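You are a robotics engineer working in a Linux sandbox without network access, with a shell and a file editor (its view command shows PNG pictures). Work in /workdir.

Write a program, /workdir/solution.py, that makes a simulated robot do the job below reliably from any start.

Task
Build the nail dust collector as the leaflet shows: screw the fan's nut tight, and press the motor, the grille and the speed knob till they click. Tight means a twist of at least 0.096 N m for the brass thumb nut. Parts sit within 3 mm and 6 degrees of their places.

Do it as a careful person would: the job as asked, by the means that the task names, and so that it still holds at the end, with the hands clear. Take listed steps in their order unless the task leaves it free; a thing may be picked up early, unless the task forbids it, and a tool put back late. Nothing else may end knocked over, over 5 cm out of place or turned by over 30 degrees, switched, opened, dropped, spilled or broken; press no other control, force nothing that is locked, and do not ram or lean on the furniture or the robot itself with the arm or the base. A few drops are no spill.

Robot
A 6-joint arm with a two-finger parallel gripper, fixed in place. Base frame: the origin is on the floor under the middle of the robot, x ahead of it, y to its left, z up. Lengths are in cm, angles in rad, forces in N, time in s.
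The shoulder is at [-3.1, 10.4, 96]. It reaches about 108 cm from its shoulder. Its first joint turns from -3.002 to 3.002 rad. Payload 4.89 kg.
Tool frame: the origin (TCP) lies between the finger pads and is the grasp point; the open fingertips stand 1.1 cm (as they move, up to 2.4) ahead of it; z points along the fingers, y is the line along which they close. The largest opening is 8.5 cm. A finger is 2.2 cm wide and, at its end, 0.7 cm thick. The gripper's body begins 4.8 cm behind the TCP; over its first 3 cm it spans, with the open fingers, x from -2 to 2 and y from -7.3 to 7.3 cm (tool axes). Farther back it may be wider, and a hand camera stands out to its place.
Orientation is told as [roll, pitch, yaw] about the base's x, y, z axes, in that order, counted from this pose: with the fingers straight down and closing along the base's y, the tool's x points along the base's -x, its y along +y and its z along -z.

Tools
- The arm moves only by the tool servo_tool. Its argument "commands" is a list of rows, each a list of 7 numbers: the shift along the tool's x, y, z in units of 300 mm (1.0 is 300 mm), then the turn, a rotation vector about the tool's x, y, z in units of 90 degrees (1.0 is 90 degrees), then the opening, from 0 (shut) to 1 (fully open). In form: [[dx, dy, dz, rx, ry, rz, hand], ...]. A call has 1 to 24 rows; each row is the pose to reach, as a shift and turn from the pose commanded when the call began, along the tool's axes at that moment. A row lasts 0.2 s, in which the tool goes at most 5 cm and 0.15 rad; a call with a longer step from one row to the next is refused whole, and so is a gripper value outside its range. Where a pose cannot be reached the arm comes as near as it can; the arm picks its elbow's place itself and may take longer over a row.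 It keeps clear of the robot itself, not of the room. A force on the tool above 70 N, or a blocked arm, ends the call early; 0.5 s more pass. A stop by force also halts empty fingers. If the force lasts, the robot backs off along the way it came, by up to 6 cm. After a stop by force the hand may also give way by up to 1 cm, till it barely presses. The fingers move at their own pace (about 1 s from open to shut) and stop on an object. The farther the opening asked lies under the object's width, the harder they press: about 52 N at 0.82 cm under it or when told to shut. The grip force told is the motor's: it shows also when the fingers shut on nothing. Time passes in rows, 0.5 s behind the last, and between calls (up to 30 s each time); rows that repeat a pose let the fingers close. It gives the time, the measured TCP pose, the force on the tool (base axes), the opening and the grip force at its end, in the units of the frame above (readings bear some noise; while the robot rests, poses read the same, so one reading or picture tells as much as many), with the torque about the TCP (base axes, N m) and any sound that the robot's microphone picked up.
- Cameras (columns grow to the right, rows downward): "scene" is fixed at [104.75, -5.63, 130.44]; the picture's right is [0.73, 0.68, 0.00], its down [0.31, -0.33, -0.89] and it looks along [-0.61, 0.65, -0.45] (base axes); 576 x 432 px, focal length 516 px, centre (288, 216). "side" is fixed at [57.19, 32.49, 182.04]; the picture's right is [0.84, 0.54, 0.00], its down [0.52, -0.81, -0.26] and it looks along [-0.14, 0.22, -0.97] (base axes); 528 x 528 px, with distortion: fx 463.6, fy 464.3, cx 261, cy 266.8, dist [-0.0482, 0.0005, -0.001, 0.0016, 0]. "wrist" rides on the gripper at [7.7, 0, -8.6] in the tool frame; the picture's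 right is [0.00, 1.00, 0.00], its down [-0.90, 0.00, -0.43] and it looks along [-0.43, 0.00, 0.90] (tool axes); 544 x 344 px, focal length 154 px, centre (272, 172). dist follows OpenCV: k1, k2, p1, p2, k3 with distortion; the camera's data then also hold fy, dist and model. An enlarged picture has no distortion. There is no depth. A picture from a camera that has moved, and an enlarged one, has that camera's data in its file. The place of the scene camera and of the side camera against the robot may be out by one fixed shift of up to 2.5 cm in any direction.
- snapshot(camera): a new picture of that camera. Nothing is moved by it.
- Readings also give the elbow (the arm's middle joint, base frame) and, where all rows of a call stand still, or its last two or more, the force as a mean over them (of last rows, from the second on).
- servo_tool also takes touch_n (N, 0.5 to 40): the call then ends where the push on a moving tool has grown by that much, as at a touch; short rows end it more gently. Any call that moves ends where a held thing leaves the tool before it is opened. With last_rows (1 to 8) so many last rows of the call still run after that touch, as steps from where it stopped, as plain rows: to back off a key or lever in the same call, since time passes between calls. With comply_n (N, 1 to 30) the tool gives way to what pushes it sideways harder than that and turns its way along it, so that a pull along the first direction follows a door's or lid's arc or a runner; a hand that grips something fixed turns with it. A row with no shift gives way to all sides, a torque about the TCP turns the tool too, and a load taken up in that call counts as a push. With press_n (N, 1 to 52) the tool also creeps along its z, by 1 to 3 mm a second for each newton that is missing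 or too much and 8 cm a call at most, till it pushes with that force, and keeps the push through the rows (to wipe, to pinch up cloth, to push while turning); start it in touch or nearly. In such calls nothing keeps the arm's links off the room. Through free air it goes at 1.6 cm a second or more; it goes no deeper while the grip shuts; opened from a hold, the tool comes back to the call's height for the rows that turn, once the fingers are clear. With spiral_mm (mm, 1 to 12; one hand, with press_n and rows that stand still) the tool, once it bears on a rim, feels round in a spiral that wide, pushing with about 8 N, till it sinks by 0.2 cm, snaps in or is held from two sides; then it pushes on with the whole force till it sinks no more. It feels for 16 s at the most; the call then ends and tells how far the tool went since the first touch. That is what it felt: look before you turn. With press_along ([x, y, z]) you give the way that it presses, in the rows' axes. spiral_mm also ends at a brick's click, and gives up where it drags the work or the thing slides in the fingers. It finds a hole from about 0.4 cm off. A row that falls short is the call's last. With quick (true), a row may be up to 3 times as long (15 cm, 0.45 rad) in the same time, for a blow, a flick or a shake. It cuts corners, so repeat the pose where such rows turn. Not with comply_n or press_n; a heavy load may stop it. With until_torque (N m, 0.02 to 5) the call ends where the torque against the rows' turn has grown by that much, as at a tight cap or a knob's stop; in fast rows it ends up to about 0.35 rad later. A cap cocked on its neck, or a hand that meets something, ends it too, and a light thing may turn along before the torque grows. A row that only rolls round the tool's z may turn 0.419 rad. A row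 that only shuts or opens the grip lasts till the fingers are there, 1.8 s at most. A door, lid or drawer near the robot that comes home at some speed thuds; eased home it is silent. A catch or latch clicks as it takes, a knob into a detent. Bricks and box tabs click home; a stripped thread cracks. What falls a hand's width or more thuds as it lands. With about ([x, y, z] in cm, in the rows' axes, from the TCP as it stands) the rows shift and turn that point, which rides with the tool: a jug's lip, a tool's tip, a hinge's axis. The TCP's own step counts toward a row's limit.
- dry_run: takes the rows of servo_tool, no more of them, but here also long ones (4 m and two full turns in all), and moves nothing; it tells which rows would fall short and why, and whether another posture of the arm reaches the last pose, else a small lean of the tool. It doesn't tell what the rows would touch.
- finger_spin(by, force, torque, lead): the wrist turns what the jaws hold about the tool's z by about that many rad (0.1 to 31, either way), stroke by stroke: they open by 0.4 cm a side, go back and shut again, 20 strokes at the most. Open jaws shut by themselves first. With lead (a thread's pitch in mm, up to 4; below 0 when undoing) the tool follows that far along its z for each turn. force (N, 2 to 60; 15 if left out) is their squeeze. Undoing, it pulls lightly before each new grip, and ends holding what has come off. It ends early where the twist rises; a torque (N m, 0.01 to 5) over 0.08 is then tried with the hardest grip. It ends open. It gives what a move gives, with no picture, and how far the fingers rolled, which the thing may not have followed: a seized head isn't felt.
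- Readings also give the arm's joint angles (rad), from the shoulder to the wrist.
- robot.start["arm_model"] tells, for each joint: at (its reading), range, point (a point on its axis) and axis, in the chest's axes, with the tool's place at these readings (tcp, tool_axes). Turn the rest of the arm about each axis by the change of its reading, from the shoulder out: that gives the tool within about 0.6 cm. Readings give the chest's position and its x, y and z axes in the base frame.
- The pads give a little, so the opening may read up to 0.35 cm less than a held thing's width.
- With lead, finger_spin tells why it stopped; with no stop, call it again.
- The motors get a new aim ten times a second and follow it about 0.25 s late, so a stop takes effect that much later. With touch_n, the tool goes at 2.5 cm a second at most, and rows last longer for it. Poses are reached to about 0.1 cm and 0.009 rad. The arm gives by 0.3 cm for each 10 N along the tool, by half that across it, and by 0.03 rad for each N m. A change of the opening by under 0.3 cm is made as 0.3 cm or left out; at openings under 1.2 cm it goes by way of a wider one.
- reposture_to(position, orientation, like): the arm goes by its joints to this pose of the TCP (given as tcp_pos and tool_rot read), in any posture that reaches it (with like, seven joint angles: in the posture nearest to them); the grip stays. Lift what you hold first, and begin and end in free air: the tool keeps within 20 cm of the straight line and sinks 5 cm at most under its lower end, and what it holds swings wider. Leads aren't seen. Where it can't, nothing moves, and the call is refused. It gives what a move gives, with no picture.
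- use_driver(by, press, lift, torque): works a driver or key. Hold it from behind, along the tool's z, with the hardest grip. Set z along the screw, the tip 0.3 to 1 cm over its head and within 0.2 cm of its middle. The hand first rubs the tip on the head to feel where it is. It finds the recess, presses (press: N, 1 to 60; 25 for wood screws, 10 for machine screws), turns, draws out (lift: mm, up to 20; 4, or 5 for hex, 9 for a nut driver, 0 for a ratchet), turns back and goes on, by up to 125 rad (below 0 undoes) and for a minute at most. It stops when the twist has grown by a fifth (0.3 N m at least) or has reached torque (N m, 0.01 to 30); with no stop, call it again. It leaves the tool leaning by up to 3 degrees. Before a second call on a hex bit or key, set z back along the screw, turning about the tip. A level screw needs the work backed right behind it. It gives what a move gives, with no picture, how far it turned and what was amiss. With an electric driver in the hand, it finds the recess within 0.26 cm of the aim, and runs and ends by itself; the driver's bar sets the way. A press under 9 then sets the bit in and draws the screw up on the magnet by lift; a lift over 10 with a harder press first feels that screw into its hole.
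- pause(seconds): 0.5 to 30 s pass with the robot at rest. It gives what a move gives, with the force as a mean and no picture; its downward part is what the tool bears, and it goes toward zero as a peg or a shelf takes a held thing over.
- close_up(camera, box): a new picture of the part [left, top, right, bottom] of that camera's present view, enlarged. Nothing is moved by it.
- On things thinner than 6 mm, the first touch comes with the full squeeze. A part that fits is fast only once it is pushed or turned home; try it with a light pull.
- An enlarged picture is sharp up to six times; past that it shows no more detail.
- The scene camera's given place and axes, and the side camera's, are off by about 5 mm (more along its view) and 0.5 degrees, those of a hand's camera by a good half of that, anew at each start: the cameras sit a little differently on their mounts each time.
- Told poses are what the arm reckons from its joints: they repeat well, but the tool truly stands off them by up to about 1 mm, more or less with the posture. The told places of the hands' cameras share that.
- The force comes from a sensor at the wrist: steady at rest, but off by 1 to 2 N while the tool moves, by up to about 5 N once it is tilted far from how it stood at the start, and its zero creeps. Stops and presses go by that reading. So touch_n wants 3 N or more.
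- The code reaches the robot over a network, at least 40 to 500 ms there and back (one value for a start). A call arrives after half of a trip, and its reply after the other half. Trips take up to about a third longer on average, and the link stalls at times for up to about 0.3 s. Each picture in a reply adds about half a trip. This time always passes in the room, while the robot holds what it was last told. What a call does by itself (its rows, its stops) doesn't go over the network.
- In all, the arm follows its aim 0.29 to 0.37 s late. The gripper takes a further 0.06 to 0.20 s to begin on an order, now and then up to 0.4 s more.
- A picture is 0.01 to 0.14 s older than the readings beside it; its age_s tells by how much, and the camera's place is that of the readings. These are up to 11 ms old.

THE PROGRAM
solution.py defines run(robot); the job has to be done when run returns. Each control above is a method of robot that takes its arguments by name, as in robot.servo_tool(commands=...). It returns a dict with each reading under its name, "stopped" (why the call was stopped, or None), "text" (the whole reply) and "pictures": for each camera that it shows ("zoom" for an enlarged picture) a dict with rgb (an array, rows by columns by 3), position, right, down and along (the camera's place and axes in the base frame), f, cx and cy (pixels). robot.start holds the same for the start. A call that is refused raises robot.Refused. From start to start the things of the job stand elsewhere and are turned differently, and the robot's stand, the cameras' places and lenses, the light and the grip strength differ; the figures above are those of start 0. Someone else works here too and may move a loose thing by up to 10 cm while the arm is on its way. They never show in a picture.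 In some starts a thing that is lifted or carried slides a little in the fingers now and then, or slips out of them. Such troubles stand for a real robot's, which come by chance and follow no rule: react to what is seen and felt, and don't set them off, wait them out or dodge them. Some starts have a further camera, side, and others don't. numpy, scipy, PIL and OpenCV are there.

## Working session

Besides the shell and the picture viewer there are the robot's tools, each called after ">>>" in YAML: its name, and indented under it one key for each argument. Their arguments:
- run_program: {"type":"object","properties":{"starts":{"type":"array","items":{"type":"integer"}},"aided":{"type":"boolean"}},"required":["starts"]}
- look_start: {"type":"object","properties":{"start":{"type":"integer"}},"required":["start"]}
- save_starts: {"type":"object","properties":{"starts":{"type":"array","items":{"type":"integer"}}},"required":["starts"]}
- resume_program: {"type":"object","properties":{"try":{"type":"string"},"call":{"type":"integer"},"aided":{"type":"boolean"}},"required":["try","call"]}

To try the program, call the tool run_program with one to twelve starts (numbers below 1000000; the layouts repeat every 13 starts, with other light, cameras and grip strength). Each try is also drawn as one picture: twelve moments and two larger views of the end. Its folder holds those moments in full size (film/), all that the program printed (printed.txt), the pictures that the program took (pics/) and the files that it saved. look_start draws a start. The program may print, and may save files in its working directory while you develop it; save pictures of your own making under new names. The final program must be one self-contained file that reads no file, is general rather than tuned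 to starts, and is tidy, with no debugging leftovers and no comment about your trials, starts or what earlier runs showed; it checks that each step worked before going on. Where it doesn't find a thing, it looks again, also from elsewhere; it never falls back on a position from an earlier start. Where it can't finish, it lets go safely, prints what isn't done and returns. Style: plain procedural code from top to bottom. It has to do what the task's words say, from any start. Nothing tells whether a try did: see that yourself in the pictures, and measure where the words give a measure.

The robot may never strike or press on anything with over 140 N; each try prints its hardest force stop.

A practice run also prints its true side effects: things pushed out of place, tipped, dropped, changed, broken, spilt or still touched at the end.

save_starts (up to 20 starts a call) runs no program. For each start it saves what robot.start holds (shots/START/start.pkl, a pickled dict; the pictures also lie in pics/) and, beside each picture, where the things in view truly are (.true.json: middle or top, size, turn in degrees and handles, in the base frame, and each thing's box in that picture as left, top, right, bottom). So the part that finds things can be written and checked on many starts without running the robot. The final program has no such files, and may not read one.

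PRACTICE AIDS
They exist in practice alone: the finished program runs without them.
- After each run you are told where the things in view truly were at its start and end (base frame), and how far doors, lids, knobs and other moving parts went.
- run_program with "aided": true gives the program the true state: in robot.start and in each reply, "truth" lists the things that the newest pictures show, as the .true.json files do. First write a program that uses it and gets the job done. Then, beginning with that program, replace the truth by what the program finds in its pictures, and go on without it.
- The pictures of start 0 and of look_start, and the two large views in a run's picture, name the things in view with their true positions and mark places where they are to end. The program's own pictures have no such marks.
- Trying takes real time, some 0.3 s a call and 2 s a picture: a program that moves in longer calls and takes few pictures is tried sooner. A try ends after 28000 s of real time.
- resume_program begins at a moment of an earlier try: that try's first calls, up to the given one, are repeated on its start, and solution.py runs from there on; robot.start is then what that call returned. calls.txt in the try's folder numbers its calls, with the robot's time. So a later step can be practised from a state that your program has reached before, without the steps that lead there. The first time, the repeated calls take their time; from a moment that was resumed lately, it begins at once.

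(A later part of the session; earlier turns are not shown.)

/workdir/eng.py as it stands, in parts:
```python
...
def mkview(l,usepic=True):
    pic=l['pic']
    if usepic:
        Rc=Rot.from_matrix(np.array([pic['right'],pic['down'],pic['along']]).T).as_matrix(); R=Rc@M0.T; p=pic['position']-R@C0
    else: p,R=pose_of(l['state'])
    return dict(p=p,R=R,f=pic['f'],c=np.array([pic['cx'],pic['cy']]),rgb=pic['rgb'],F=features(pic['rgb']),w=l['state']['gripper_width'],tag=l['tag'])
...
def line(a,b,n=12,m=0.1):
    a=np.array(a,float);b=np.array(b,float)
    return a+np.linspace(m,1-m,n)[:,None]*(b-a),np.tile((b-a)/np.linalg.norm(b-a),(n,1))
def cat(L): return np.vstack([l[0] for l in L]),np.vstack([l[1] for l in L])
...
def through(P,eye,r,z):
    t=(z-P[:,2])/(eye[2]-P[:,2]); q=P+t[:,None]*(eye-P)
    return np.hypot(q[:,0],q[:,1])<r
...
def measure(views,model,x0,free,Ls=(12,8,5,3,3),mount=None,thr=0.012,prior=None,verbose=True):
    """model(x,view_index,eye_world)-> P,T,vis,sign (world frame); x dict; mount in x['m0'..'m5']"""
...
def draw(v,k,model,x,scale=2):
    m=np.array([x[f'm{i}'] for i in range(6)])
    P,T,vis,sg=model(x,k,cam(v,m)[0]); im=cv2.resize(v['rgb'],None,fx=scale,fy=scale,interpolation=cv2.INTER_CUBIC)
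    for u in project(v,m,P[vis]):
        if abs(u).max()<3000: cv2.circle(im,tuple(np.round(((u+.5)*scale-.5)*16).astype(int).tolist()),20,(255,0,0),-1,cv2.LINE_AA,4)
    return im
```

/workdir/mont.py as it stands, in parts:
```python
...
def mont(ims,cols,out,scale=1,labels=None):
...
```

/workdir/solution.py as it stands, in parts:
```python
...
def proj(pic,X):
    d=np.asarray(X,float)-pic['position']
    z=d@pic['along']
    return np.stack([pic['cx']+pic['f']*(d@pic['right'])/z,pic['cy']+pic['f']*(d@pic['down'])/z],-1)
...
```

View /workdir/v/a.png

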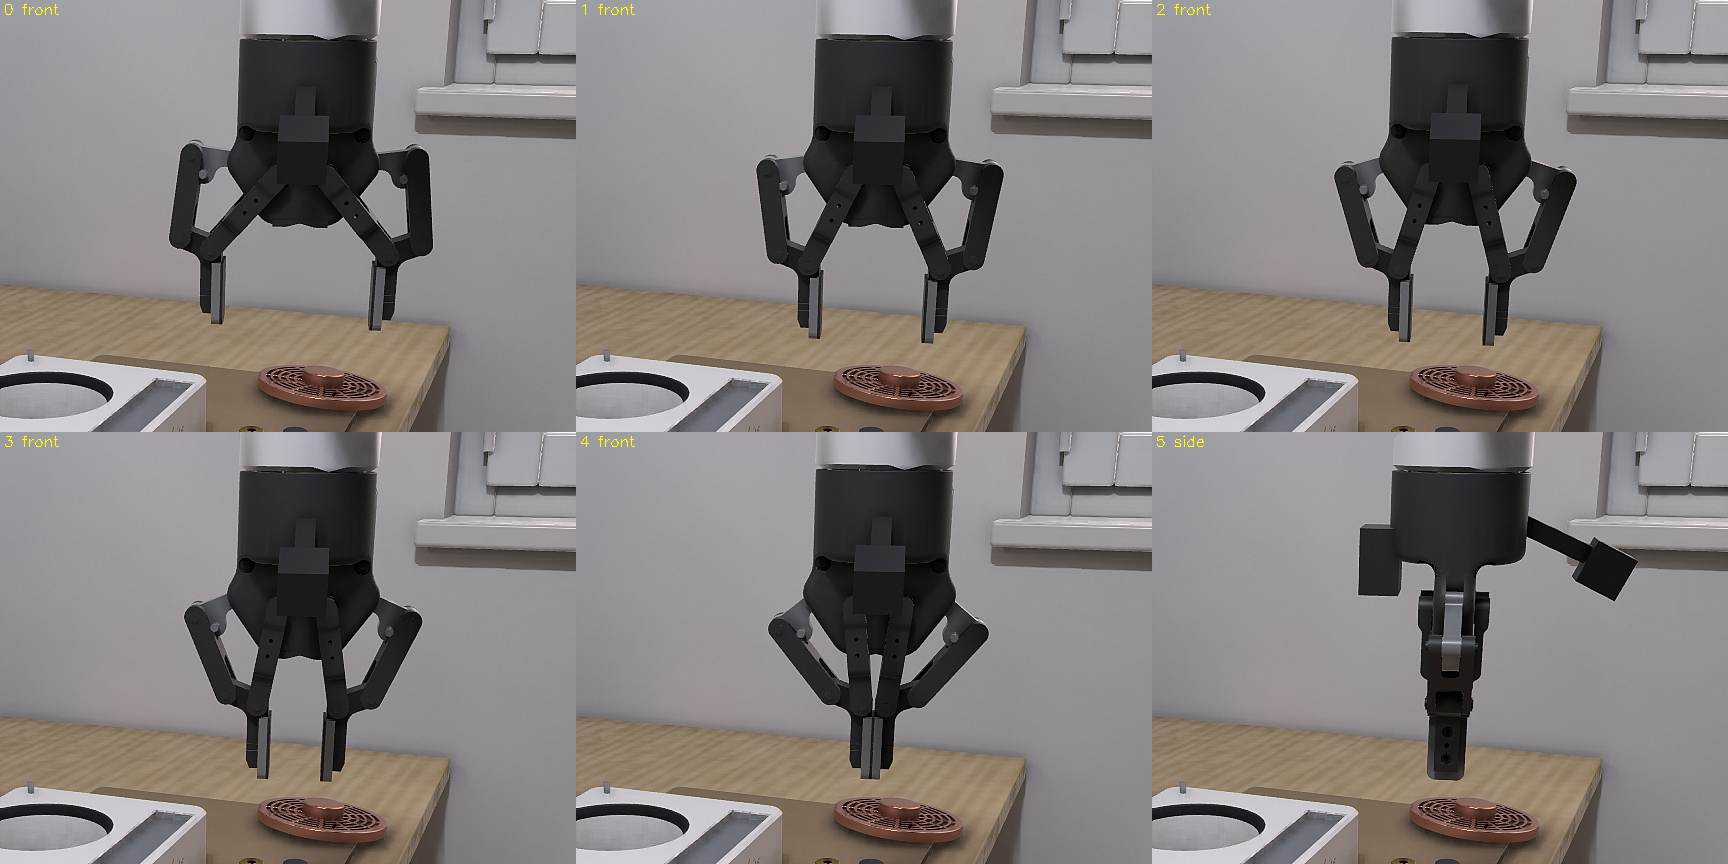

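```bash
cd /workdir; head -22 runs/006_start2/printed.txt | cut -c1-140
```

```text
move [47. 58. 90.] err [-0.09  0.04 -0.01] [-0.001  0.003  0.003] F [0.1, -0.5, -0.2] w 8.52 0.0 stop None [] 1.7
cmd [0. 0. 0. 0. 0. 0.] meas [ 0.  -0.1 -0.1] [-0. -1.  1.] [0.766, 0.609, 0.0, 1.401, 2.007, 1.569, -0.236]
cmd [0. 0. 0. 0. 0. 0.] meas [ 0.  -0.1 -0.1] [-0. -1.  1.] [0.766, 0.609, 0.0, 1.401, 2.007, 1.569, -0.236]
cmd [0.3 0.  0.  0.  0.  0. ] meas [ 0.  -0.1 -0.1] [-0. -1.  1.] [0.766, 0.609, 0.0, 1.401, 2.007, 1.569, -0.236]
cmd [0.6 0.  0.  0.  0.  0. ] meas [ 0.  -0.1 -0.1] [-0. -1.  1.] [0.766, 0.609, 0.0, 1.401, 2.007, 1.569, -0.236]
cmd [0.9 0.  0.  0.  0.  0. ] meas [ 0.  -0.1 -0.1] [-0. -1.  1.] [0.766, 0.609, 0.0, 1.401, 2.007, 1.569, -0.236]
cmd [1.2 0.  0.  0.  0.  0. ] meas [ 0.4 -0.9  0.1] [-0. -1.  1.] [0.764, 0.607, 0.0, 1.403, 2.009, 1.569, -0.237]
cmd [1.5 0.  0.  0.  0.  0. ] meas [ 1.3 -0.4 -0.1] [-0. -1.  1.] [0.766, 0.606, 0.0, 1.407, 2.009, 1.569, -0.237]
cmd [1.8 0.  0.  0.  0.  0. ] meas [ 1.3 -0.5 -0.1] [-0. -1.  1.] [0.766, 0.606, 0.0, 1.407, 2.009, 1.569, -0.237]
cmd [2.1 0.  0.  0.  0.  0. ] meas [ 1.3 -0.5 -0.1] [-0. -1.  1.] [0.766, 0.606, 0.0, 1.407, 2.009, 1.569, -0.237]
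cmd [2.4 0.  0.  0.  0.  0. ] meas [ 1.3 -0.5 -0.1] [-0. -1.  1.] [0.766, 0.606, 0.0, 1.407, 2.009, 1.569, -0.237]
cmd [2.1 0.  0.  0.  0.  0. ] meas [ 1.3 -0.5 -0.1] [-0. -1.  1.] [0.766, 0.606, 0.0, 1.407, 2.009, 1.569, -0.237]
cmd [1.8 0.  0.  0.  0.  0. ] meas [ 1.3 -0.5 -0.1] [-0. -1.  1.] [0.766, 0.606, 0.0, 1.407, 2.009, 1.569, -0.237]
cmd [1.5 0.  0.  0.  0.  0. ] meas [ 1.3 -0.5 -0.1] [-0. -1.  1.] [0.766, 0.606, 0.0, 1.407, 2.009, 1.569, -0.237]
cmd [1.2 0.  0.  0.  0.  0. ] meas [ 1.3 -0.5 -0.1] [-0. -1.  1.] [0.766, 0.606, 0.0, 1.407, 2.009, 1.569, -0.237]
cmd [0.9 0.  0.  0.  0.  0. ] meas [ 1.3 -0.5 -0.1] [-0. -1.  1.] [0.766, 0.606, 0.0, 1.407, 2.009, 1.569, -0.237]
cmd [0.6 0.  0.  0.  0.  0. ] meas [ 0.5 -0.8  0.1] [-0. -1.  1.] [0.764, 0.607, 0.0, 1.403, 2.009, 1.569, -0.237]
cmd [0.3 0.  0.  0.  0.  0. ] meas [-0.1 -0.2 -0.2] [-0. -1.  1.] [0.766, 0.609, 0.0, 1.401, 2.007, 1.569, -0.236]
cmd [0. 0. 0. 0. 0. 0.] meas [-0.1 -0.2 -0.2] [-0. -1.  1.] [0.766, 0.609, 0.0, 1.401, 2.007, 1.569, -0.236]
cmd [0. 0. 0. 0. 3. 0.] meas [-0.1 -0.2 -0.2] [-0. -1.  1.] [0.766, 0.609, 0.0, 1.401, 2.007, 1.569, -0.236]
cmd [0. 0. 0. 0. 6. 0.] meas [-0.1 -0.2 -0.2] [-0. -1.  1.] [0.766, 0.609, 0.0, 1.401, 2.007, 1.569, -0.236]
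cmd [0. 0. 0. 0. 9. 0.] meas [-0.1 -0.2 -0.2] [-0. -1.  1.] [0.766, 0.609, 0.0, 1.401, 2.007, 1.569, -0.236]
```

```bash
cd /workdir
cat > m_f.py <<'EOF'
from eng import *; from mont import mont
import m_p
L=pickle.load(open('runs/004_start2/log.pkl','rb'))
V=[mkview(l) for l in L[49:60:2]]
V+=[mkview(l) for l in L[:48] if l['tag']=='housing'][:6]
def model(x,k,eye):
    v=V[k]; w=v['w']/2+x['dw']; tip=x[f't{k if k<6 else 0}']; a=x['a']; th=x['th']
    cs=[]
    for s in (1,-1):
        cs+=[line([a,s*w,tip],[a,s*(w+th),tip],6,.2),line([a,s*(w+th),tip],[a,s*(w+th),tip-.8],4,.2)]
        c=[line([a,s*w,tip],[-a,s*w,tip],10),line([-a,s*w,tip],[-a,s*w,tip-3.7],10),line([a,s*w,tip],[a,s*w,tip-3.7],10), line([a,s*(w+th),tip-1.5],[a,s*(w+th),tip-3.7],8)]
        cs+=c
    P,T=cat(cs); P=P+[x['ox'],x['oy'],0]
    return v['p']+P@v['R'].T,T@v['R'].T,np.ones(len(P),bool),None
x=dict(a=1.1,th=.72,dw=0,ox=0,oy=0,**m_p.MT)
for k in range(6): x[f't{k}']=-3.25+np.sqrt(5.7**2-(V[k]['w']/2-.55)**2)
print(x)
x=measure(V,model,x,['th','dw','ox','oy']+[f't{k}' for k in range(6)],Ls=(6,4,3,3),thr=.008)
mont([draw(V[k],k,model,x,1.5) for k in (0,2,5,7)],2,'v/a.png')
EOF
python3 m_f.py
```

```text
{'a': 1.1, 'th': 0.72, 'dw': 0, 'ox': 0, 'oy': 0, 'm0': 0.1, 'm1': -0.023, 'm2': 0.224, 'm3': -0.0009, 'm4': -0.0002, 'm5': 0.0001, 't0': np.float64(1.077343295834062), 't1': np.float64(2.083844767144991), 't2': np.float64(2.306716656443803), 't3': np.float64(2.366858552607498), 't4': np.float64(2.427138363647657), 't5': np.float64(2.423402858955108)}
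{'th': 0.661, 'dw': 0.006, 'ox': 0.119, 'oy': 0.023, 't0': 0.861, 't1': 1.835, 't2': 2.141, 't3': 2.209, 't4': 2.237, 't5': 130.006}
med |res| 0.399 [0.52, 0.3, 0.21, 0.26, 0.39, 0, 0.74, 0.43, 1.15, 0.54, 0.73, 0.57]
```

View /workdir/v/a.png

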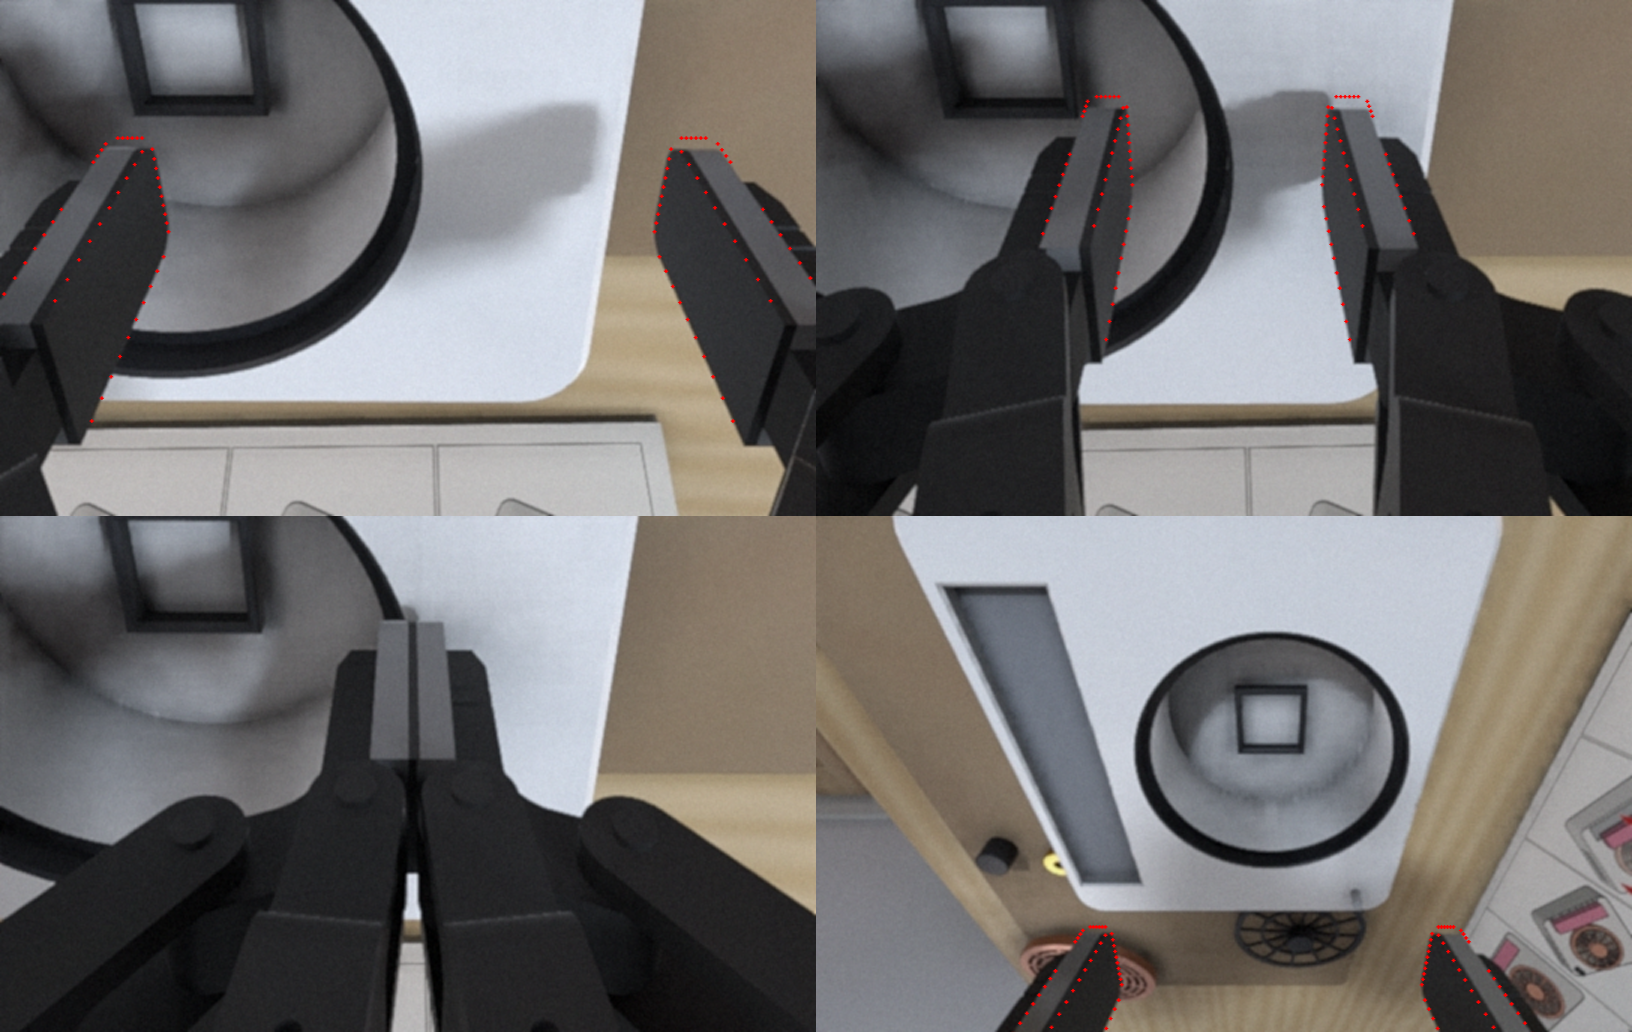

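```bash
cd /workdir; mkdir -p src
cat > src/a_geometry.py <<'EOF'
"""Builds the nail dust collector: motor, fan wheel, nut, guard, filter, grille, knob, wrist pad.

Lengths are in cm, angles in rad. A pose is a 4 x 4 matrix. Everything is measured with the hand
camera by fitting the edges of simple models to enlarged pictures.
"""
import cv2
import numpy as np
from scipy.spatial.transform import Rotation


# ---------------------------------------------------------------- geometry

UP = np.array([0.0, 0.0, 1.0])
FINGERS_DOWN = np.diag([-1.0, 1.0, -1.0])


def rot(x=0.0, y=0.0, z=0.0):
    """Rotation matrix of a rotation vector."""
    return cv2.Rodrigues(np.array([x, y, z], float))[0]


def rotvec(matrix):
    return Rotation.from_matrix(matrix).as_rotvec()


def pose(position=(0, 0, 0), axes=np.eye(3)):
    result = np.eye(4)
    result[:3, :3], result[:3, 3] = axes, position
    return result


def inverse(frame):
    return pose(-frame[:3, 3] @ frame[:3, :3], frame[:3, :3].T)


def shifted(frame, shift):
    return pose(frame[:3, 3] + shift, frame[:3, :3])


def out_of(frame, points):
    """Points given in a frame, as seen from outside it."""
    return np.asarray(points, float) @ frame[:3, :3].T + frame[:3, 3]


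def into(frame, points):
    return (np.asarray(points, float) - frame[:3, 3]) @ frame[:3, :3]


def length(vectors):
    return np.sqrt((np.asarray(vectors, float) ** 2).sum(-1))


def unit(vectors):
    return vectors / np.maximum(length(vectors), 1e-9)[..., None]


def wrap(angle):
    return (angle + np.pi) % (2 * np.pi) - np.pi


def heading(angle):
    return np.array([np.cos(angle), np.sin(angle), 0.0])


def tilt_to(axis):
    """The rotation vector that turns the vertical into this axis by the shortest way."""
    sine = np.hypot(axis[0], axis[1])
    return np.array([-axis[1], axis[0], 0.0]) * np.arctan2(sine, axis[2]) / max(sine, 1e-9)


def slant(frame):
    """The angle between a frame's z and the vertical."""
    return np.arccos(np.clip(frame[2, 2], -1, 1))


EOF
cat > src/b_models.py <<'EOF'
# ---------------------------------------------------------------- models
# Colours are compared as (brightness, red against blue, purple against green), all logarithmic.
# The tone of an edge tells how the colour changes on the way out over it; ANY leaves that open.

ANY = (0, 0, 0)
DARK, BLACK, BLUE, GREEN = (0.7, 0.7, 0), (1, 0, 0), (0, 1, 0), (0, 0.7, 0.7)
YELLOW, PINK, WHITE = (0, -1, 0), (0, 0, -1), (-1, 0, 0)


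def edge_samples(points, along, out, face_a, face_b, tone, crease):
    """Rows of: place, direction, way out, the two faces that meet, tone as outline, tone as crease."""
    return np.hstack([np.broadcast_to(np.asarray(column, float), np.shape(points))
                      for column in (points, along, out, face_a, face_b, tone, crease)])


def circle(radius, z, centre=(0, 0)):
    count = int(18 + 8 * radius)
    angle = (np.arange(count) + 0.5) * 2 * np.pi / count
    out = np.stack([np.cos(angle), np.sin(angle), 0 * angle], 1)
    return radius * out + (*centre, z), np.cross(UP, out), out


def segment(start, end, margin=0.12):
    start, end = np.array(start, float), np.array(end, float)
    count = int(3 + 3 * np.sqrt(length(end - start)))
    return start + np.linspace(margin, 1 - margin, count)[:, None] * (end - start), unit(end - start)


def drum(radius, low, high, tone, centre=(0, 0), ends=(-1, 1)):
    """A solid cylinder along z, with the rims named in ends."""
    edges = []
    for end in ends:
        points, along, out = circle(radius, high if end > 0 else low, centre)
        edges.append(edge_samples(points, along, out + end * UP, out, end * UP, tone, ANY))
    return {"edges": edges, "drums": [(radius, low, high, np.array(centre, float), tone)]}


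def block(low, high, tone, margin=0.12):
    """A solid box between two corners."""
    corners, axes, edges = np.array([low, high], float), np.eye(3), []
    for i, j, k in ((0, 1, 2), (1, 2, 0), (2, 0, 1)):
        for a in (0, 1):
            for b in (0, 1):
                ends = corners.copy()
                ends[:, j], ends[:, k] = corners[a, j], corners[b, k]
                faces = (2 * a - 1) * axes[j], (2 * b - 1) * axes[k]
                edges.append(edge_samples(*segment(*ends, margin), sum(faces), *faces, tone, ANY))
    return {"edges": edges, "blocks": [corners]}


def ring_mark(radius, z, tone):
    """A circle on a face that looks up."""
    return {"edges": [edge_samples(*circle(radius, z), UP, UP, tone, tone)]}


def band_mark(radius, low, high, tone):
    """A coloured band round a cylinder."""
    edges = []
    for z, way in ((low, -UP), (high, UP)):
        points, along, out = circle(radius, z)
        edges.append(edge_samples(points, along, way, out, out, tone, tone))
    return {"edges": edges}


def frame_mark(centre, half, tone):
    """A rectangle on a face that looks up."""
    edges = []
    for out in np.array([(1, 0, 0), (0, 1, 0), (-1, 0, 0), (0, -1, 0)]):
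        middle, side = centre + out * (*half, 0), np.cross(UP, out) * (*half, 0)
        edges.append(edge_samples(*segment(middle - side, middle + side), out, UP, UP, tone, tone))
    return {"edges": edges}


def model(*pieces):
    joined = {key: [item for piece in pieces for item in piece.get(key, [])]
              for key in ("edges", "drums", "blocks")}
    return {**joined, "edges": np.vstack(joined["edges"])}


# The housing's frame lies in the middle of the well on the top face, with the wrist pad toward -y.
HOUSING_BOX = np.array([(-10.0, -11.5, -6.2), (10.0, 7.3, 0.0)])
WELL_RADIUS, LEDGE_RADIUS, LEDGE, WELL_FLOOR = 6.19, 5.67, -0.84, -5.56
RECESS, RECESS_HALF = np.array([0.0, -9.33, 0.0]), (7.54, 1.74)
PIN = np.array([8.28, 5.05, 0.0])
HOUSING_TOP = [ring_mark(WELL_RADIUS, 0, BLACK), frame_mark(RECESS, RECESS_HALF, BLACK)]
HOUSING = model(*HOUSING_TOP, ring_mark(LEDGE_RADIUS, LEDGE, WHITE),
                block((-1.91, -1.91, WELL_FLOOR), (1.91, 1.91, -5.0), BLACK))
PIN_MODEL = model(drum(0.29, 0.15, 1.0, BLACK, ends=(1,)))

# Each part's frame lies in the middle of its underside, with z along its axis.
MODELS = {
    "motor": model(block((-1.5, -1.5, 0), (1.5, 1.5, 0.7), DARK), drum(1.48, 0.7, 1.87, ANY, ends=(1,)),
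                   band_mark(1.49, 1.02, 1.49, YELLOW), drum(0.36, 1.87, 3.44, ANY, ends=()),
                   drum(0.29, 3.44, 4.3, ANY, ends=(1,))),
    "wheel": model(drum(5.1, 0.0, 0.65, BLUE), drum(1.5, 0.65, 1.5, ANY, ends=(1,)), ring_mark(0.38, 1.5, BLACK)),
    "nut": model(drum(1.1, 0, 1.1, YELLOW), ring_mark(0.4, 1.1, BLACK)),
    "guard": model(drum(6.03, 0, 0.25, DARK), ring_mark(5.42, 0.2, np.negative(DARK)),
                   drum(1.2, 0.25, 1.5, DARK, ends=(1,))),
    "filter": model(drum(6.0, 0, 1.15, GREEN), ring_mark(5.68, 1.15, np.negative(GREEN)),
                    drum(1.74, 1.15, 2.35, GREEN, ends=(1,))),
    "grille": model(drum(6.6, 0, 1.1, ANY), ring_mark(5.8, 1.1, BLACK), drum(2.1, 1.1, 2.2, ANY, ends=(1,))),
    "knob": model(drum(1.07, 0, 1.87, DARK)),
    "pad": model(block((-7.45, -1.65, 0), (7.45, 1.65, 0.9), DARK), block((-7.45, -1.65, 0.9), (7.45, 1.65, 2.35), PINK)),
}


def tip_reach(width):
    """How far the fingertips stand ahead of the TCP at this opening."""
    return np.sqrt(5.7 ** 2 - (width / 2 - 0.55) ** 2) - 3.25


def hand_model(width):
    """The parts of the gripper that the hand camera cannot see through."""
    half, tip = width / 2, tip_reach(width)
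    pieces = [block((-2.1, -7.6, -15), (2.1, 7.6, tip - 3.8), ANY)]
    for side in (1, -1):
        for inner, outer, end, depth in ((-0.1, 0.85, 0.05, 1.25), (0.5, 1.6, -0.6, 1.2)):
            y = np.sort([side * (half + inner), side * (half + outer)])
            pieces.append(block((-depth, y[0], tip - 4), (depth, y[1], tip + end), ANY))
    return model(*pieces)


def pad_model(width, half_breadth=1.1, short=0.0, thickness=0.66):
    """The outline of the two finger pads."""
    edges, tip = [], tip_reach(width) - short
    for side in (1, -1):
        inner, outer, inward = side * width / 2, side * (width / 2 + thickness), (0, -side, 0)
        for start, end, out, tone in (
                ((0.8, inner, tip), (-0.8, inner, tip), inward, BLACK),
                ((-half_breadth, inner, tip - 0.6), (-half_breadth, inner, tip - 3.5), inward, BLACK),
                ((half_breadth, inner + side * 0.1, tip - 0.33), (half_breadth, outer, tip - 0.33), UP, BLACK)):
            edges.append(edge_samples(*segment(start, end), out, inward, inward, tone, tone))
    return model({"edges": edges})


EOF
cat > src/c_arm.py <<'EOF'
# ---------------------------------------------------------------- moving the arm

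FULL_OPENING = 8.5


def arm_lengths(arm_model, chest):
    """The arm's measures, from the axes of its joints."""
    points = np.array(arm_model["point"] + [arm_model["tcp"]]) + chest
    sideways = np.array(arm_model["axis"][1])
    spans = [points[j] - points[i] for i, j in ((1, 3), (3, 4), (5, 6))]
    upper, fore, wrist = (length(span - sideways * (span @ sideways)) for span in spans)
    hand = abs((points[7] - points[5]) @ np.array(arm_model["tool_axes"][2]))
    return {"base": points[0], "upper": upper, "fore": fore, "hand": hand,
            "wrist": abs(spans[2] @ np.array(arm_model["axis"][5])),
            "offset": (points[5] - points[0]) @ sideways}


def posture(job, tool):
    """How the arm stands at a tool pose: spare reach, the turn of the last joint, points of the wrist."""
    arm = job["arm"]
    wrist = tool[:3, 3] - arm["hand"] * tool[:3, 2]
    span = wrist - arm["base"]
    bearing = np.arctan2(span[1], span[0]) - np.arcsin(min(1, arm["offset"] / np.hypot(*span[:2])))
    sideways = heading(bearing + np.pi / 2)
    across = np.cross(tool[:3, 2], sideways)
    outward = unit(across)
    knuckle = wrist - arm["wrist"] * outward
    fore_end = knuckle - arm["offset"] * sideways
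    roll = np.arctan2(tool[:3, 1] @ outward, -tool[:3, 0] @ outward)
    return {"spare": arm["upper"] + arm["fore"] - length(fore_end - arm["base"]), "roll": roll,
            "bearing": bearing, "bend": length(across), "links": np.array([wrist, knuckle, fore_end])}


def reachable(job, tool, spare=0.8):
    stance = posture(job, tool)
    return stance["spare"] > spare and abs(stance["roll"]) < 2.75 and stance["bend"] > 0.45


def bearing_of(job, point):
    """The direction from the robot to a point."""
    span = point[:2] - job["arm"]["base"][:2]
    return np.arctan2(span[1], span[0])


def within_reach(job, tool, spare=1.0):
    """The pose, drawn in toward the robot as far as the arm's length requires."""
    inward = -heading(bearing_of(job, tool[:3, 3]))
    for _ in range(60):
        if posture(job, tool)["spare"] > spare:
            break
        tool = shifted(tool, inward)
    return tool


def record(job, reply):
    """Keeps what a reply tells about the hand and what was heard."""
    job["tool"] = pose(reply["tcp_pos"], Rotation.from_euler("xyz", reply["tool_rot"]).as_matrix() @ FINGERS_DOWN)
    job["width"] = reply["gripper_width"]
    job["force"] = np.array(reply.get("mean force", reply["ft_force"]), float)
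    job["clicks"] += sum("click" in line for line in reply["text"].splitlines() if line.startswith("sound"))
    return reply


def send(job, poses, **options):
    """Leads the tool through poses, reckoned from where it stands, with the opening in job["grip"]."""
    back = inverse(job["tool"])
    rows = []
    for step in poses:
        step = back @ step
        row = [*step[:3, 3] / 30, *rotvec(step[:3, :3]) / (np.pi / 2), min(1, job["grip"] / FULL_OPENING)]
        rows.append([float(value) for value in row])
    return record(job, job["robot"].servo_tool(commands=rows, **options))


def attitude(job, tool):
    """The tool's tilt and its yaw, counted so that the last joint stays within its range."""
    tilt = tilt_to(-tool[:3, 2])
    level = rot(*-tilt) @ tool[:3, :3] @ FINGERS_DOWN
    bearing = posture(job, tool)["bearing"]
    return np.array([tilt[0], tilt[1], bearing + wrap(np.arctan2(level[1, 0], level[0, 0]) - bearing)])


def path(job, stops, pace):
    """Poses a row apart that lead through the stops. The last step is short, so that the arm lands exactly."""
    poses, start = [], job["tool"]
    for stop in stops:
        first, last = attitude(job, start), attitude(job, stop)
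        way, turn = length(stop[:3, 3] - start[:3, 3]), length(last[:2] - first[:2]) + abs(last[2] - first[2])
        count = max(1, int(np.ceil(max(way / pace, turn / 0.135))))
        shares = list(np.arange(1, count + 1) / count)
        ending = 1 / max(way / 0.35, turn / 0.03, 1)
        if stop is stops[-1] and ending < 0.6 / count:
            shares.insert(-1, 1 - ending)
        for share in shares:
            tilt_x, tilt_y, yaw = first + share * (last - first)
            poses.append(pose(start[:3, 3] + share * (stop[:3, 3] - start[:3, 3]),
                              rot(tilt_x, tilt_y) @ rot(z=yaw) @ FINGERS_DOWN))
        start = stop
    return poses


def move(job, *stops, pace=3.5, **options):
    """Moves in straight lines through the stops. Tells whether it got there without being stopped."""
    poses = path(job, stops, pace)
    while poses:
        batch, poses = poses[:18], poses[18:]
        if len(poses) < 3:
            batch, poses = batch + poses, []
        if send(job, batch, **options)["stopped"]:
            return False
    return True


def set_grip(job, width):
    job["grip"] = width
    return send(job, [job["tool"]] * 3)


EOF
cat > src/d_vision.py <<'EOF'
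# ---------------------------------------------------------------- pictures and edge fitting

CAMERA_MOUNT = pose((7.63, 0, -8.64), rot(y=-0.4447) @ rot(z=np.pi / 2))


def colours(rgb):
    level = np.log(cv2.GaussianBlur(rgb.astype(np.float32), (0, 0), 0.9) + 25)
    red, green, blue = level[..., 0], level[..., 1], level[..., 2]
    return np.dstack([(red + green + blue) / 6, red - blue, (red + blue) / 2 - green])


def view_of(picture):
    axes = np.array([picture["right"], picture["down"], picture["along"]]).T
    return {"camera": pose(picture["position"], Rotation.from_matrix(axes).as_matrix()), "f": picture["f"],
            "centre": np.array([picture["cx"], picture["cy"]]) - 0.5,
            "rgb": picture["rgb"], "colours": colours(picture["rgb"])}


def camera_of(job, view):
    return view["tool"] @ job["mount"] if "tool" in view else view["camera"]


def project(job, view, points):
    seen = into(camera_of(job, view), points)
    return view["centre"] + view["f"] * seen[..., :2] / np.maximum(seen[..., 2:], 1e-3)


def sight_lines(job, view, pixels):
    flat = (np.asarray(pixels, float) - view["centre"]) / view["f"]
    return np.concatenate([flat, np.ones_like(flat[..., :1])], -1) @ camera_of(job, view)[:3, :3].T


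def photo(job, points):
    """A picture from the hand camera, enlarged so that it just holds the points."""
    lens = job["robot"].start["pictures"]["wrist"]
    size = np.array(lens["rgb"].shape[1::-1])
    whole = {"tool": job["tool"], "f": lens["f"], "centre": np.array([lens["cx"], lens["cy"]])}
    pixels = np.clip(project(job, whole, points), 0, size)
    half = size * np.clip((np.ptp(pixels, axis=0) / size).max(), 1 / 5.9, 1) / 2
    middle = np.clip((pixels.min(0) + pixels.max(0)) / 2, half, size - half)
    box = [int(round(value)) for value in (*(middle - half), *(middle + half))]
    view = view_of(job["robot"].close_up(camera="wrist", box=box)["pictures"]["zoom"])
    view["tool"] = pose(job["tool"][:3, 3], view["camera"][:3, :3] @ CAMERA_MOUNT[:3, :3].T)
    view["width"] = job["width"]
    view["blockers"] = [(view["tool"], hand_model(job["width"]))]
    return view


def around(centre, radius, height=0.0):
    """Points that enclose an upright cylinder."""
    rim = circle(radius, 0)[0] + centre
    return np.vstack([rim, rim + height * UP])


def slab_span(starts, ways, low, high):
    """Where lines enter and leave the space between two bounds."""
    ways = np.where(np.abs(ways) < 1e-9, 1e-9, ways)
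    first, second = (low - starts) / ways, (high - starts) / ways
    return np.minimum(first, second), np.maximum(first, second)


def hidden(shape, points, eye, skin=0.02):
    """Which points the solids of a model hide from the eye."""
    ways, result = eye - points, np.zeros(len(points), bool)
    for low, high in shape["blocks"]:
        enter, leave = slab_span(points, ways, low + skin, high - skin)
        result |= np.maximum(enter.max(1), 0) < np.minimum(leave.min(1), 1)
    for radius, low, high, centre, _ in shape["drums"]:
        enter, leave = slab_span(points[:, 2], ways[:, 2], low + skin, high - skin)
        off, flat = points[:, :2] - centre, ways[:, :2]
        a, b = (flat ** 2).sum(1) + 1e-12, (off * flat).sum(1)
        root = np.sqrt(np.maximum(b * b - a * ((off ** 2).sum(1) - (radius - skin) ** 2), 0))
        result |= np.maximum(np.maximum(enter, (-b - root) / a), 0) < np.minimum(np.minimum(leave, (root - b) / a), 1)
    return result


def hidden_by_housing(housing, points, eye):
    points, eye = into(housing, points), into(housing, eye)
    outside = hidden({"blocks": [HOUSING_BOX], "drums": []}, points, eye, 0.1)
    inside = np.zeros(len(points), bool)
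    for z, radius in ((0, WELL_RADIUS - 0.15), (LEDGE, LEDGE_RADIUS - 0.1)):
        share = (z - points[:, 2:]) / np.maximum(eye[2] - points[:, 2:], 1e-6)
        inside |= (points[:, 2] < z - 0.2) & (length((points + share * (eye - points))[:, :2]) > radius)
    return np.where(length(points[:, :2]) < WELL_RADIUS, inside, outside)


def visible_edges(shape, eye):
    """Place, direction, way out and tone of the edge samples that face the eye, in the model's frame."""
    edges = shape["edges"]
    facing_a = ((eye - edges[:, :3]) * edges[:, 9:12]).sum(1) > 0
    facing_b = ((eye - edges[:, :3]) * edges[:, 12:15]).sum(1) > 0
    tones = np.where((facing_a & facing_b)[:, None], edges[:, 18:], edges[:, 15:18])
    rows = [np.hstack([edges[:, :9], tones])[facing_a | facing_b]]
    for radius, low, high, centre, tone in shape["drums"]:
        toward = eye[:2] - centre
        spread = np.arccos(min(1, radius / max(length(toward), 1e-6)))
        heights = np.linspace(low, high, int(4 + 2.5 * (high - low)))[1:-1]
        for side in (1, -1):
            out = heading(np.arctan2(toward[1], toward[0]) + side * spread)
            flank = np.tile([*(centre + radius * out[:2]), 0, *UP, *out, *tone], (len(heights), 1))
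            flank[:, 2] = heights
            rows.append(flank)
    rows = np.vstack(rows)
    return rows[~hidden(shape, rows[:, :3], eye)]


def find_edges(view, pixels, normals, tones, reach):
    """Looks along the normals for the edge of each tone. Gives how far off it lies and how strong it is."""
    step = max(1.0, reach / 12)
    offsets = np.arange(-np.ceil(reach / step) - 2, np.ceil(reach / step) + 3) * step
    profile = 0
    for aside in (-1.5, 0, 1.5):
        spots = (pixels + aside * normals[:, ::-1] * (1, -1))[:, None] + offsets[:, None] * normals[:, None]
        profile = profile + cv2.remap(view["colours"], spots.astype(np.float32), None, cv2.INTER_LINEAR,
                                      borderMode=cv2.BORDER_REPLICATE) / 3
    change = (profile[:, 2:] - profile[:, :-2]) / 2
    strength = np.where(tones.any(1)[:, None], np.maximum((change * tones[:, None]).sum(2), 0), length(change))
    inner, offsets = strength[:, 1:-1], offsets[2:-2]
    peaks = (inner >= strength[:, :-2]) & (inner > strength[:, 2:])
    merit = np.where(peaks, np.sqrt(inner), 0) * np.exp(-(offsets / reach) ** 2)
    row, best = np.arange(len(pixels)), merit.argmax(1)
    before, top, after = strength[row, best], strength[row, best + 1], strength[row, best + 2]
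    fraction = np.clip(0.5 * (before - after) / np.minimum(before - 2 * top + after, -1e-9), -0.5, 0.5)
    return offsets[best] + step * fraction, np.where(merit.max(1) > 0, top, 0)


def match_edges(job, view, shape, frame, reach, blockers):
    """Compares a model with a picture. For each edge sample in view: its miss in pixels, its weight,
    and how it moves with the model's pose and with the camera's."""
    camera = camera_of(job, view)
    eye = camera[:3, 3]
    edges = visible_edges(shape, into(frame, eye))
    points = out_of(frame, edges[:, :3])
    pixels = project(job, view, points)
    keep = ((pixels > 3) & (pixels < np.array(view["rgb"].shape[1::-1]) - 4)).all(1)
    for other_frame, other in blockers:
        keep &= ~hidden(other, into(other_frame, points), into(other_frame, eye))
    if "housing" in job:
        keep &= ~hidden_by_housing(frame if shape in job["housing_models"] else job["housing"], points, eye)
    if keep.sum() < 4:
        return np.zeros(0), np.zeros(0), np.zeros((0, 12))
    edges, points, pixels = edges[keep], points[keep], pixels[keep]
    seen = into(camera, points)
    turn = frame[:3, :3].T @ camera[:3, :3]
    planes = np.cross(seen, edges[:, 3:6] @ turn)
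    planes *= np.sign((planes * (edges[:, 6:9] @ turn)).sum(1) + 1e-12)[:, None]
    planes /= np.maximum(length(planes[:, :2]), 1e-9)[:, None]
    scale = view["f"] / seen[:, 2:]
    reach = max(2.5, reach * scale.mean())
    miss, strength = find_edges(view, pixels, planes[:, :2], edges[:, 9:], reach)
    weight = np.clip(strength / 0.012 - 0.5, 0, 1) / (1 + (miss / max(0.8, reach / 4)) ** 2)
    slope = planes * scale
    in_base = slope @ camera[:3, :3].T
    return miss, weight, np.hstack([in_base, np.cross(points - frame[:3, 3], in_base), -slope, np.cross(slope, seen)])


def fit(job, views, shape, frame, spread, reaches, mount_spread=None):
    """Fits a model's pose to pictures, looking ever less far for its edges. Spread tells how sure the first
    guess is (shifts and turns along the base's axes). With mount_spread, the camera's mount is fitted too.
    Gives the pose and the share of the edges that were found where they belong."""
    sureness = 1 / np.maximum(np.r_[spread, mount_spread or [0] * 6], 1e-6) ** 2
    total, quality = np.zeros(12), 0.0
    for reach in reaches:
        normal, pull, found = np.diag(sureness), -sureness * total, []
        for view in views:
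            miss, weight, slopes = match_edges(job, view, shape, frame, reach, view["blockers"])
            found.append((weight > 0.1) * np.exp(-(miss / 2) ** 2))
            matches = [(miss, weight, slopes)]
            if mount_spread:
                miss, weight, slopes = match_edges(job, view, pad_model(view["width"]), view["tool"], reach, [])
                matches.append((miss, weight, slopes * np.repeat([0, 1], 6)))
            for miss, weight, slopes in matches:
                weight = weight * 30 / (30 + len(miss))
                normal, pull = normal + slopes.T @ (slopes * weight[:, None]), pull + slopes.T @ (miss * weight)
        step = np.linalg.solve(normal, pull)
        total += step
        frame = pose(frame[:3, 3] + step[:3], rot(*step[3:6]) @ frame[:3, :3])
        if mount_spread:
            job["mount"] = job["mount"] @ pose(step[6:9], rot(*step[9:]))
        found = np.concatenate(found)
        quality = found.sum() / max(len(found), 20)
    return frame, quality


EOF
sed -i 's/frame if shape in job\["housing_models"\] else job\["housing"\]/frame if shape is HOUSING else job["housing"]/' src/d_vision.py
mkdir -p dev; cat > dev/tap.py <<'EOF'


# ================= DEV ONLY =================
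import pickle as _pk, time as _tm
np.set_printoptions(precision=3, suppress=True, linewidth=200)
LOG = []
_send, _photo, _fit = send, photo, fit
VERBOSE = True
def short(reply):
    skip = ('time','tcp_pos','tool_rot','ft_force','torque','gripper_width','grasp_force','joint','elbow','chest','mean force')
    return ' | '.join(l for l in reply['text'].splitlines() if not l.startswith(skip))
def tell(job, reply, what):
    job['truth'] = reply.get('truth', job.get('truth'))
    if VERBOSE or reply['stopped'] or short(reply):
        print(f"  [{job['robot'].n}] t={reply['time']:.0f} {what} p={job['tool'][:3,3]} F={job['force']} w={job['width']} gf={reply['grasp_force']} {reply['stopped'] or ''} {short(reply)}")
def send(job, poses, **o):
    r = _send(job, poses, **o)
    e = job['tool'][:3,3]-poses[-1][:3,3]; a = rotvec(job['tool'][:3,:3]@poses[-1][:3,:3].T)
    tell(job, r, f"servo{len(poses)} {o or ''} e={np.round(e,2)} a={length(a):.3f}")
    return r
def photo(job, points):
    v = _photo(job, points)
    v['n'] = job['robot'].n
    v['truth'] = job['robot'].truth
    LOG.append({k: x for k, x in v.items() if k != 'colours'})
    return v
class Tap:
    def __init__(s, robot): s.r = robot; s.n = 0; s.start = robot.start; s.Refused = robot.Refused; s.truth = robot.start.get('truth')
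    def __getattr__(s, k):
        f = getattr(s.r, k)
        def g(**kw):
            s.n += 1
            out = f(**kw)
            if out.get('truth'): s.truth = out['truth']
            return out
        return g
def overlay(job, view, shape, frame):
    im = view['rgb'].copy(); eye = camera_of(job, view)[:3,3]
    P = out_of(frame, visible_edges(shape, into(frame, eye))[:,:3]); keep = np.ones(len(P), bool)
    if shape['blocks'] or shape['drums']:
        for f, o in view['blockers']: keep &= ~hidden(o, into(f, P), into(f, eye))
    if 'housing' in job: keep &= ~hidden_by_housing(job['housing'], P, eye)
    for u in project(job, view, P[keep]):
        if abs(u).max() < 3000: cv2.circle(im, tuple(np.round(u*16).astype(int).tolist()), 16, (255,0,0), -1, cv2.LINE_AA, 4)
    return im
def dump(extra=None):
    _pk.dump(dict(views=LOG, extra=extra), open('log.pkl', 'wb'))
def new_job(robot):
    job = {'robot': Tap(robot), 'clicks': 0, 'grip': 8.5, 'mount': CAMERA_MOUNT.copy()}
    job['arm'] = arm_lengths(robot.start['arm_model'], robot.start['chest position'])
    record(job, robot.start)
    return job
def true_of(job, word):
    return next((t for t in job['robot'].truth if word in t['name']), None)
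EOF
cat > build.sh <<'EOF'
#!/bin/bash
cd /workdir; cat src/*.py "$@" > solution.py; python3 -c "import ast;ast.parse(open('solution.py').read())"
EOF
chmod +x build.sh
cat > dev/x_cal.py <<'EOF'
def run(robot):
    job = new_job(robot); print(job['arm'])
    st = posture(job, job['tool']); print(st, robot.start['joint angles'])
    p = np.array(true_of(job,'wrist pad')['centre'])
    move(job, within_reach(job, pose([47,55,104], rot(z=1.57)@FINGERS_DOWN)))
    photo(job, around([47,60,75],40))
    H = pose(np.array(true_of(job,'housing')['centre'])+[0,2.1,2.6]); c = H[:3,3]
    b = posture(job, pose(c, FINGERS_DOWN))['bearing']
    for h, yaws in ((4.5,(-1.6,0,1.6)),(11,(1.6,0,-1.6))):
        for y in yaws:
            move(job, pose(c+h*UP, rot(z=b+y)@FINGERS_DOWN))
            photo(job, np.vstack([around(c,7), out_of(job['tool'],[(0,5.5,-1),(0,-5.5,-1)])]))
    move(job, pose(c+[-4,-8,6], rot(z=b)@FINGERS_DOWN)); photo(job, np.vstack([around(c,7), out_of(job['tool'],[(0,5.5,-1),(0,-5.5,-1)])]))
    touches=[]
    for w in (3.0,):
        job['grip']=w
        move(job, pose(c+[-8.2,-2,4], rot(z=0)@FINGERS_DOWN)); set_grip(job,w)
        move(job, pose(c+[-8.2,-2,1.5], rot(z=0)@FINGERS_DOWN), pace=0.15, touch_n=3)
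        record(job, job['robot'].pause(seconds=0.5))
        touches.append((job['tool'][2,3],job['force'][2],job['width'])); print(touches)
        move(job, shifted(job['tool'], 4*UP))
    dump(dict(H=H,touches=touches))
EOF
./build.sh dev/tap.py dev/x_cal.py
```

```text
(no output)
```

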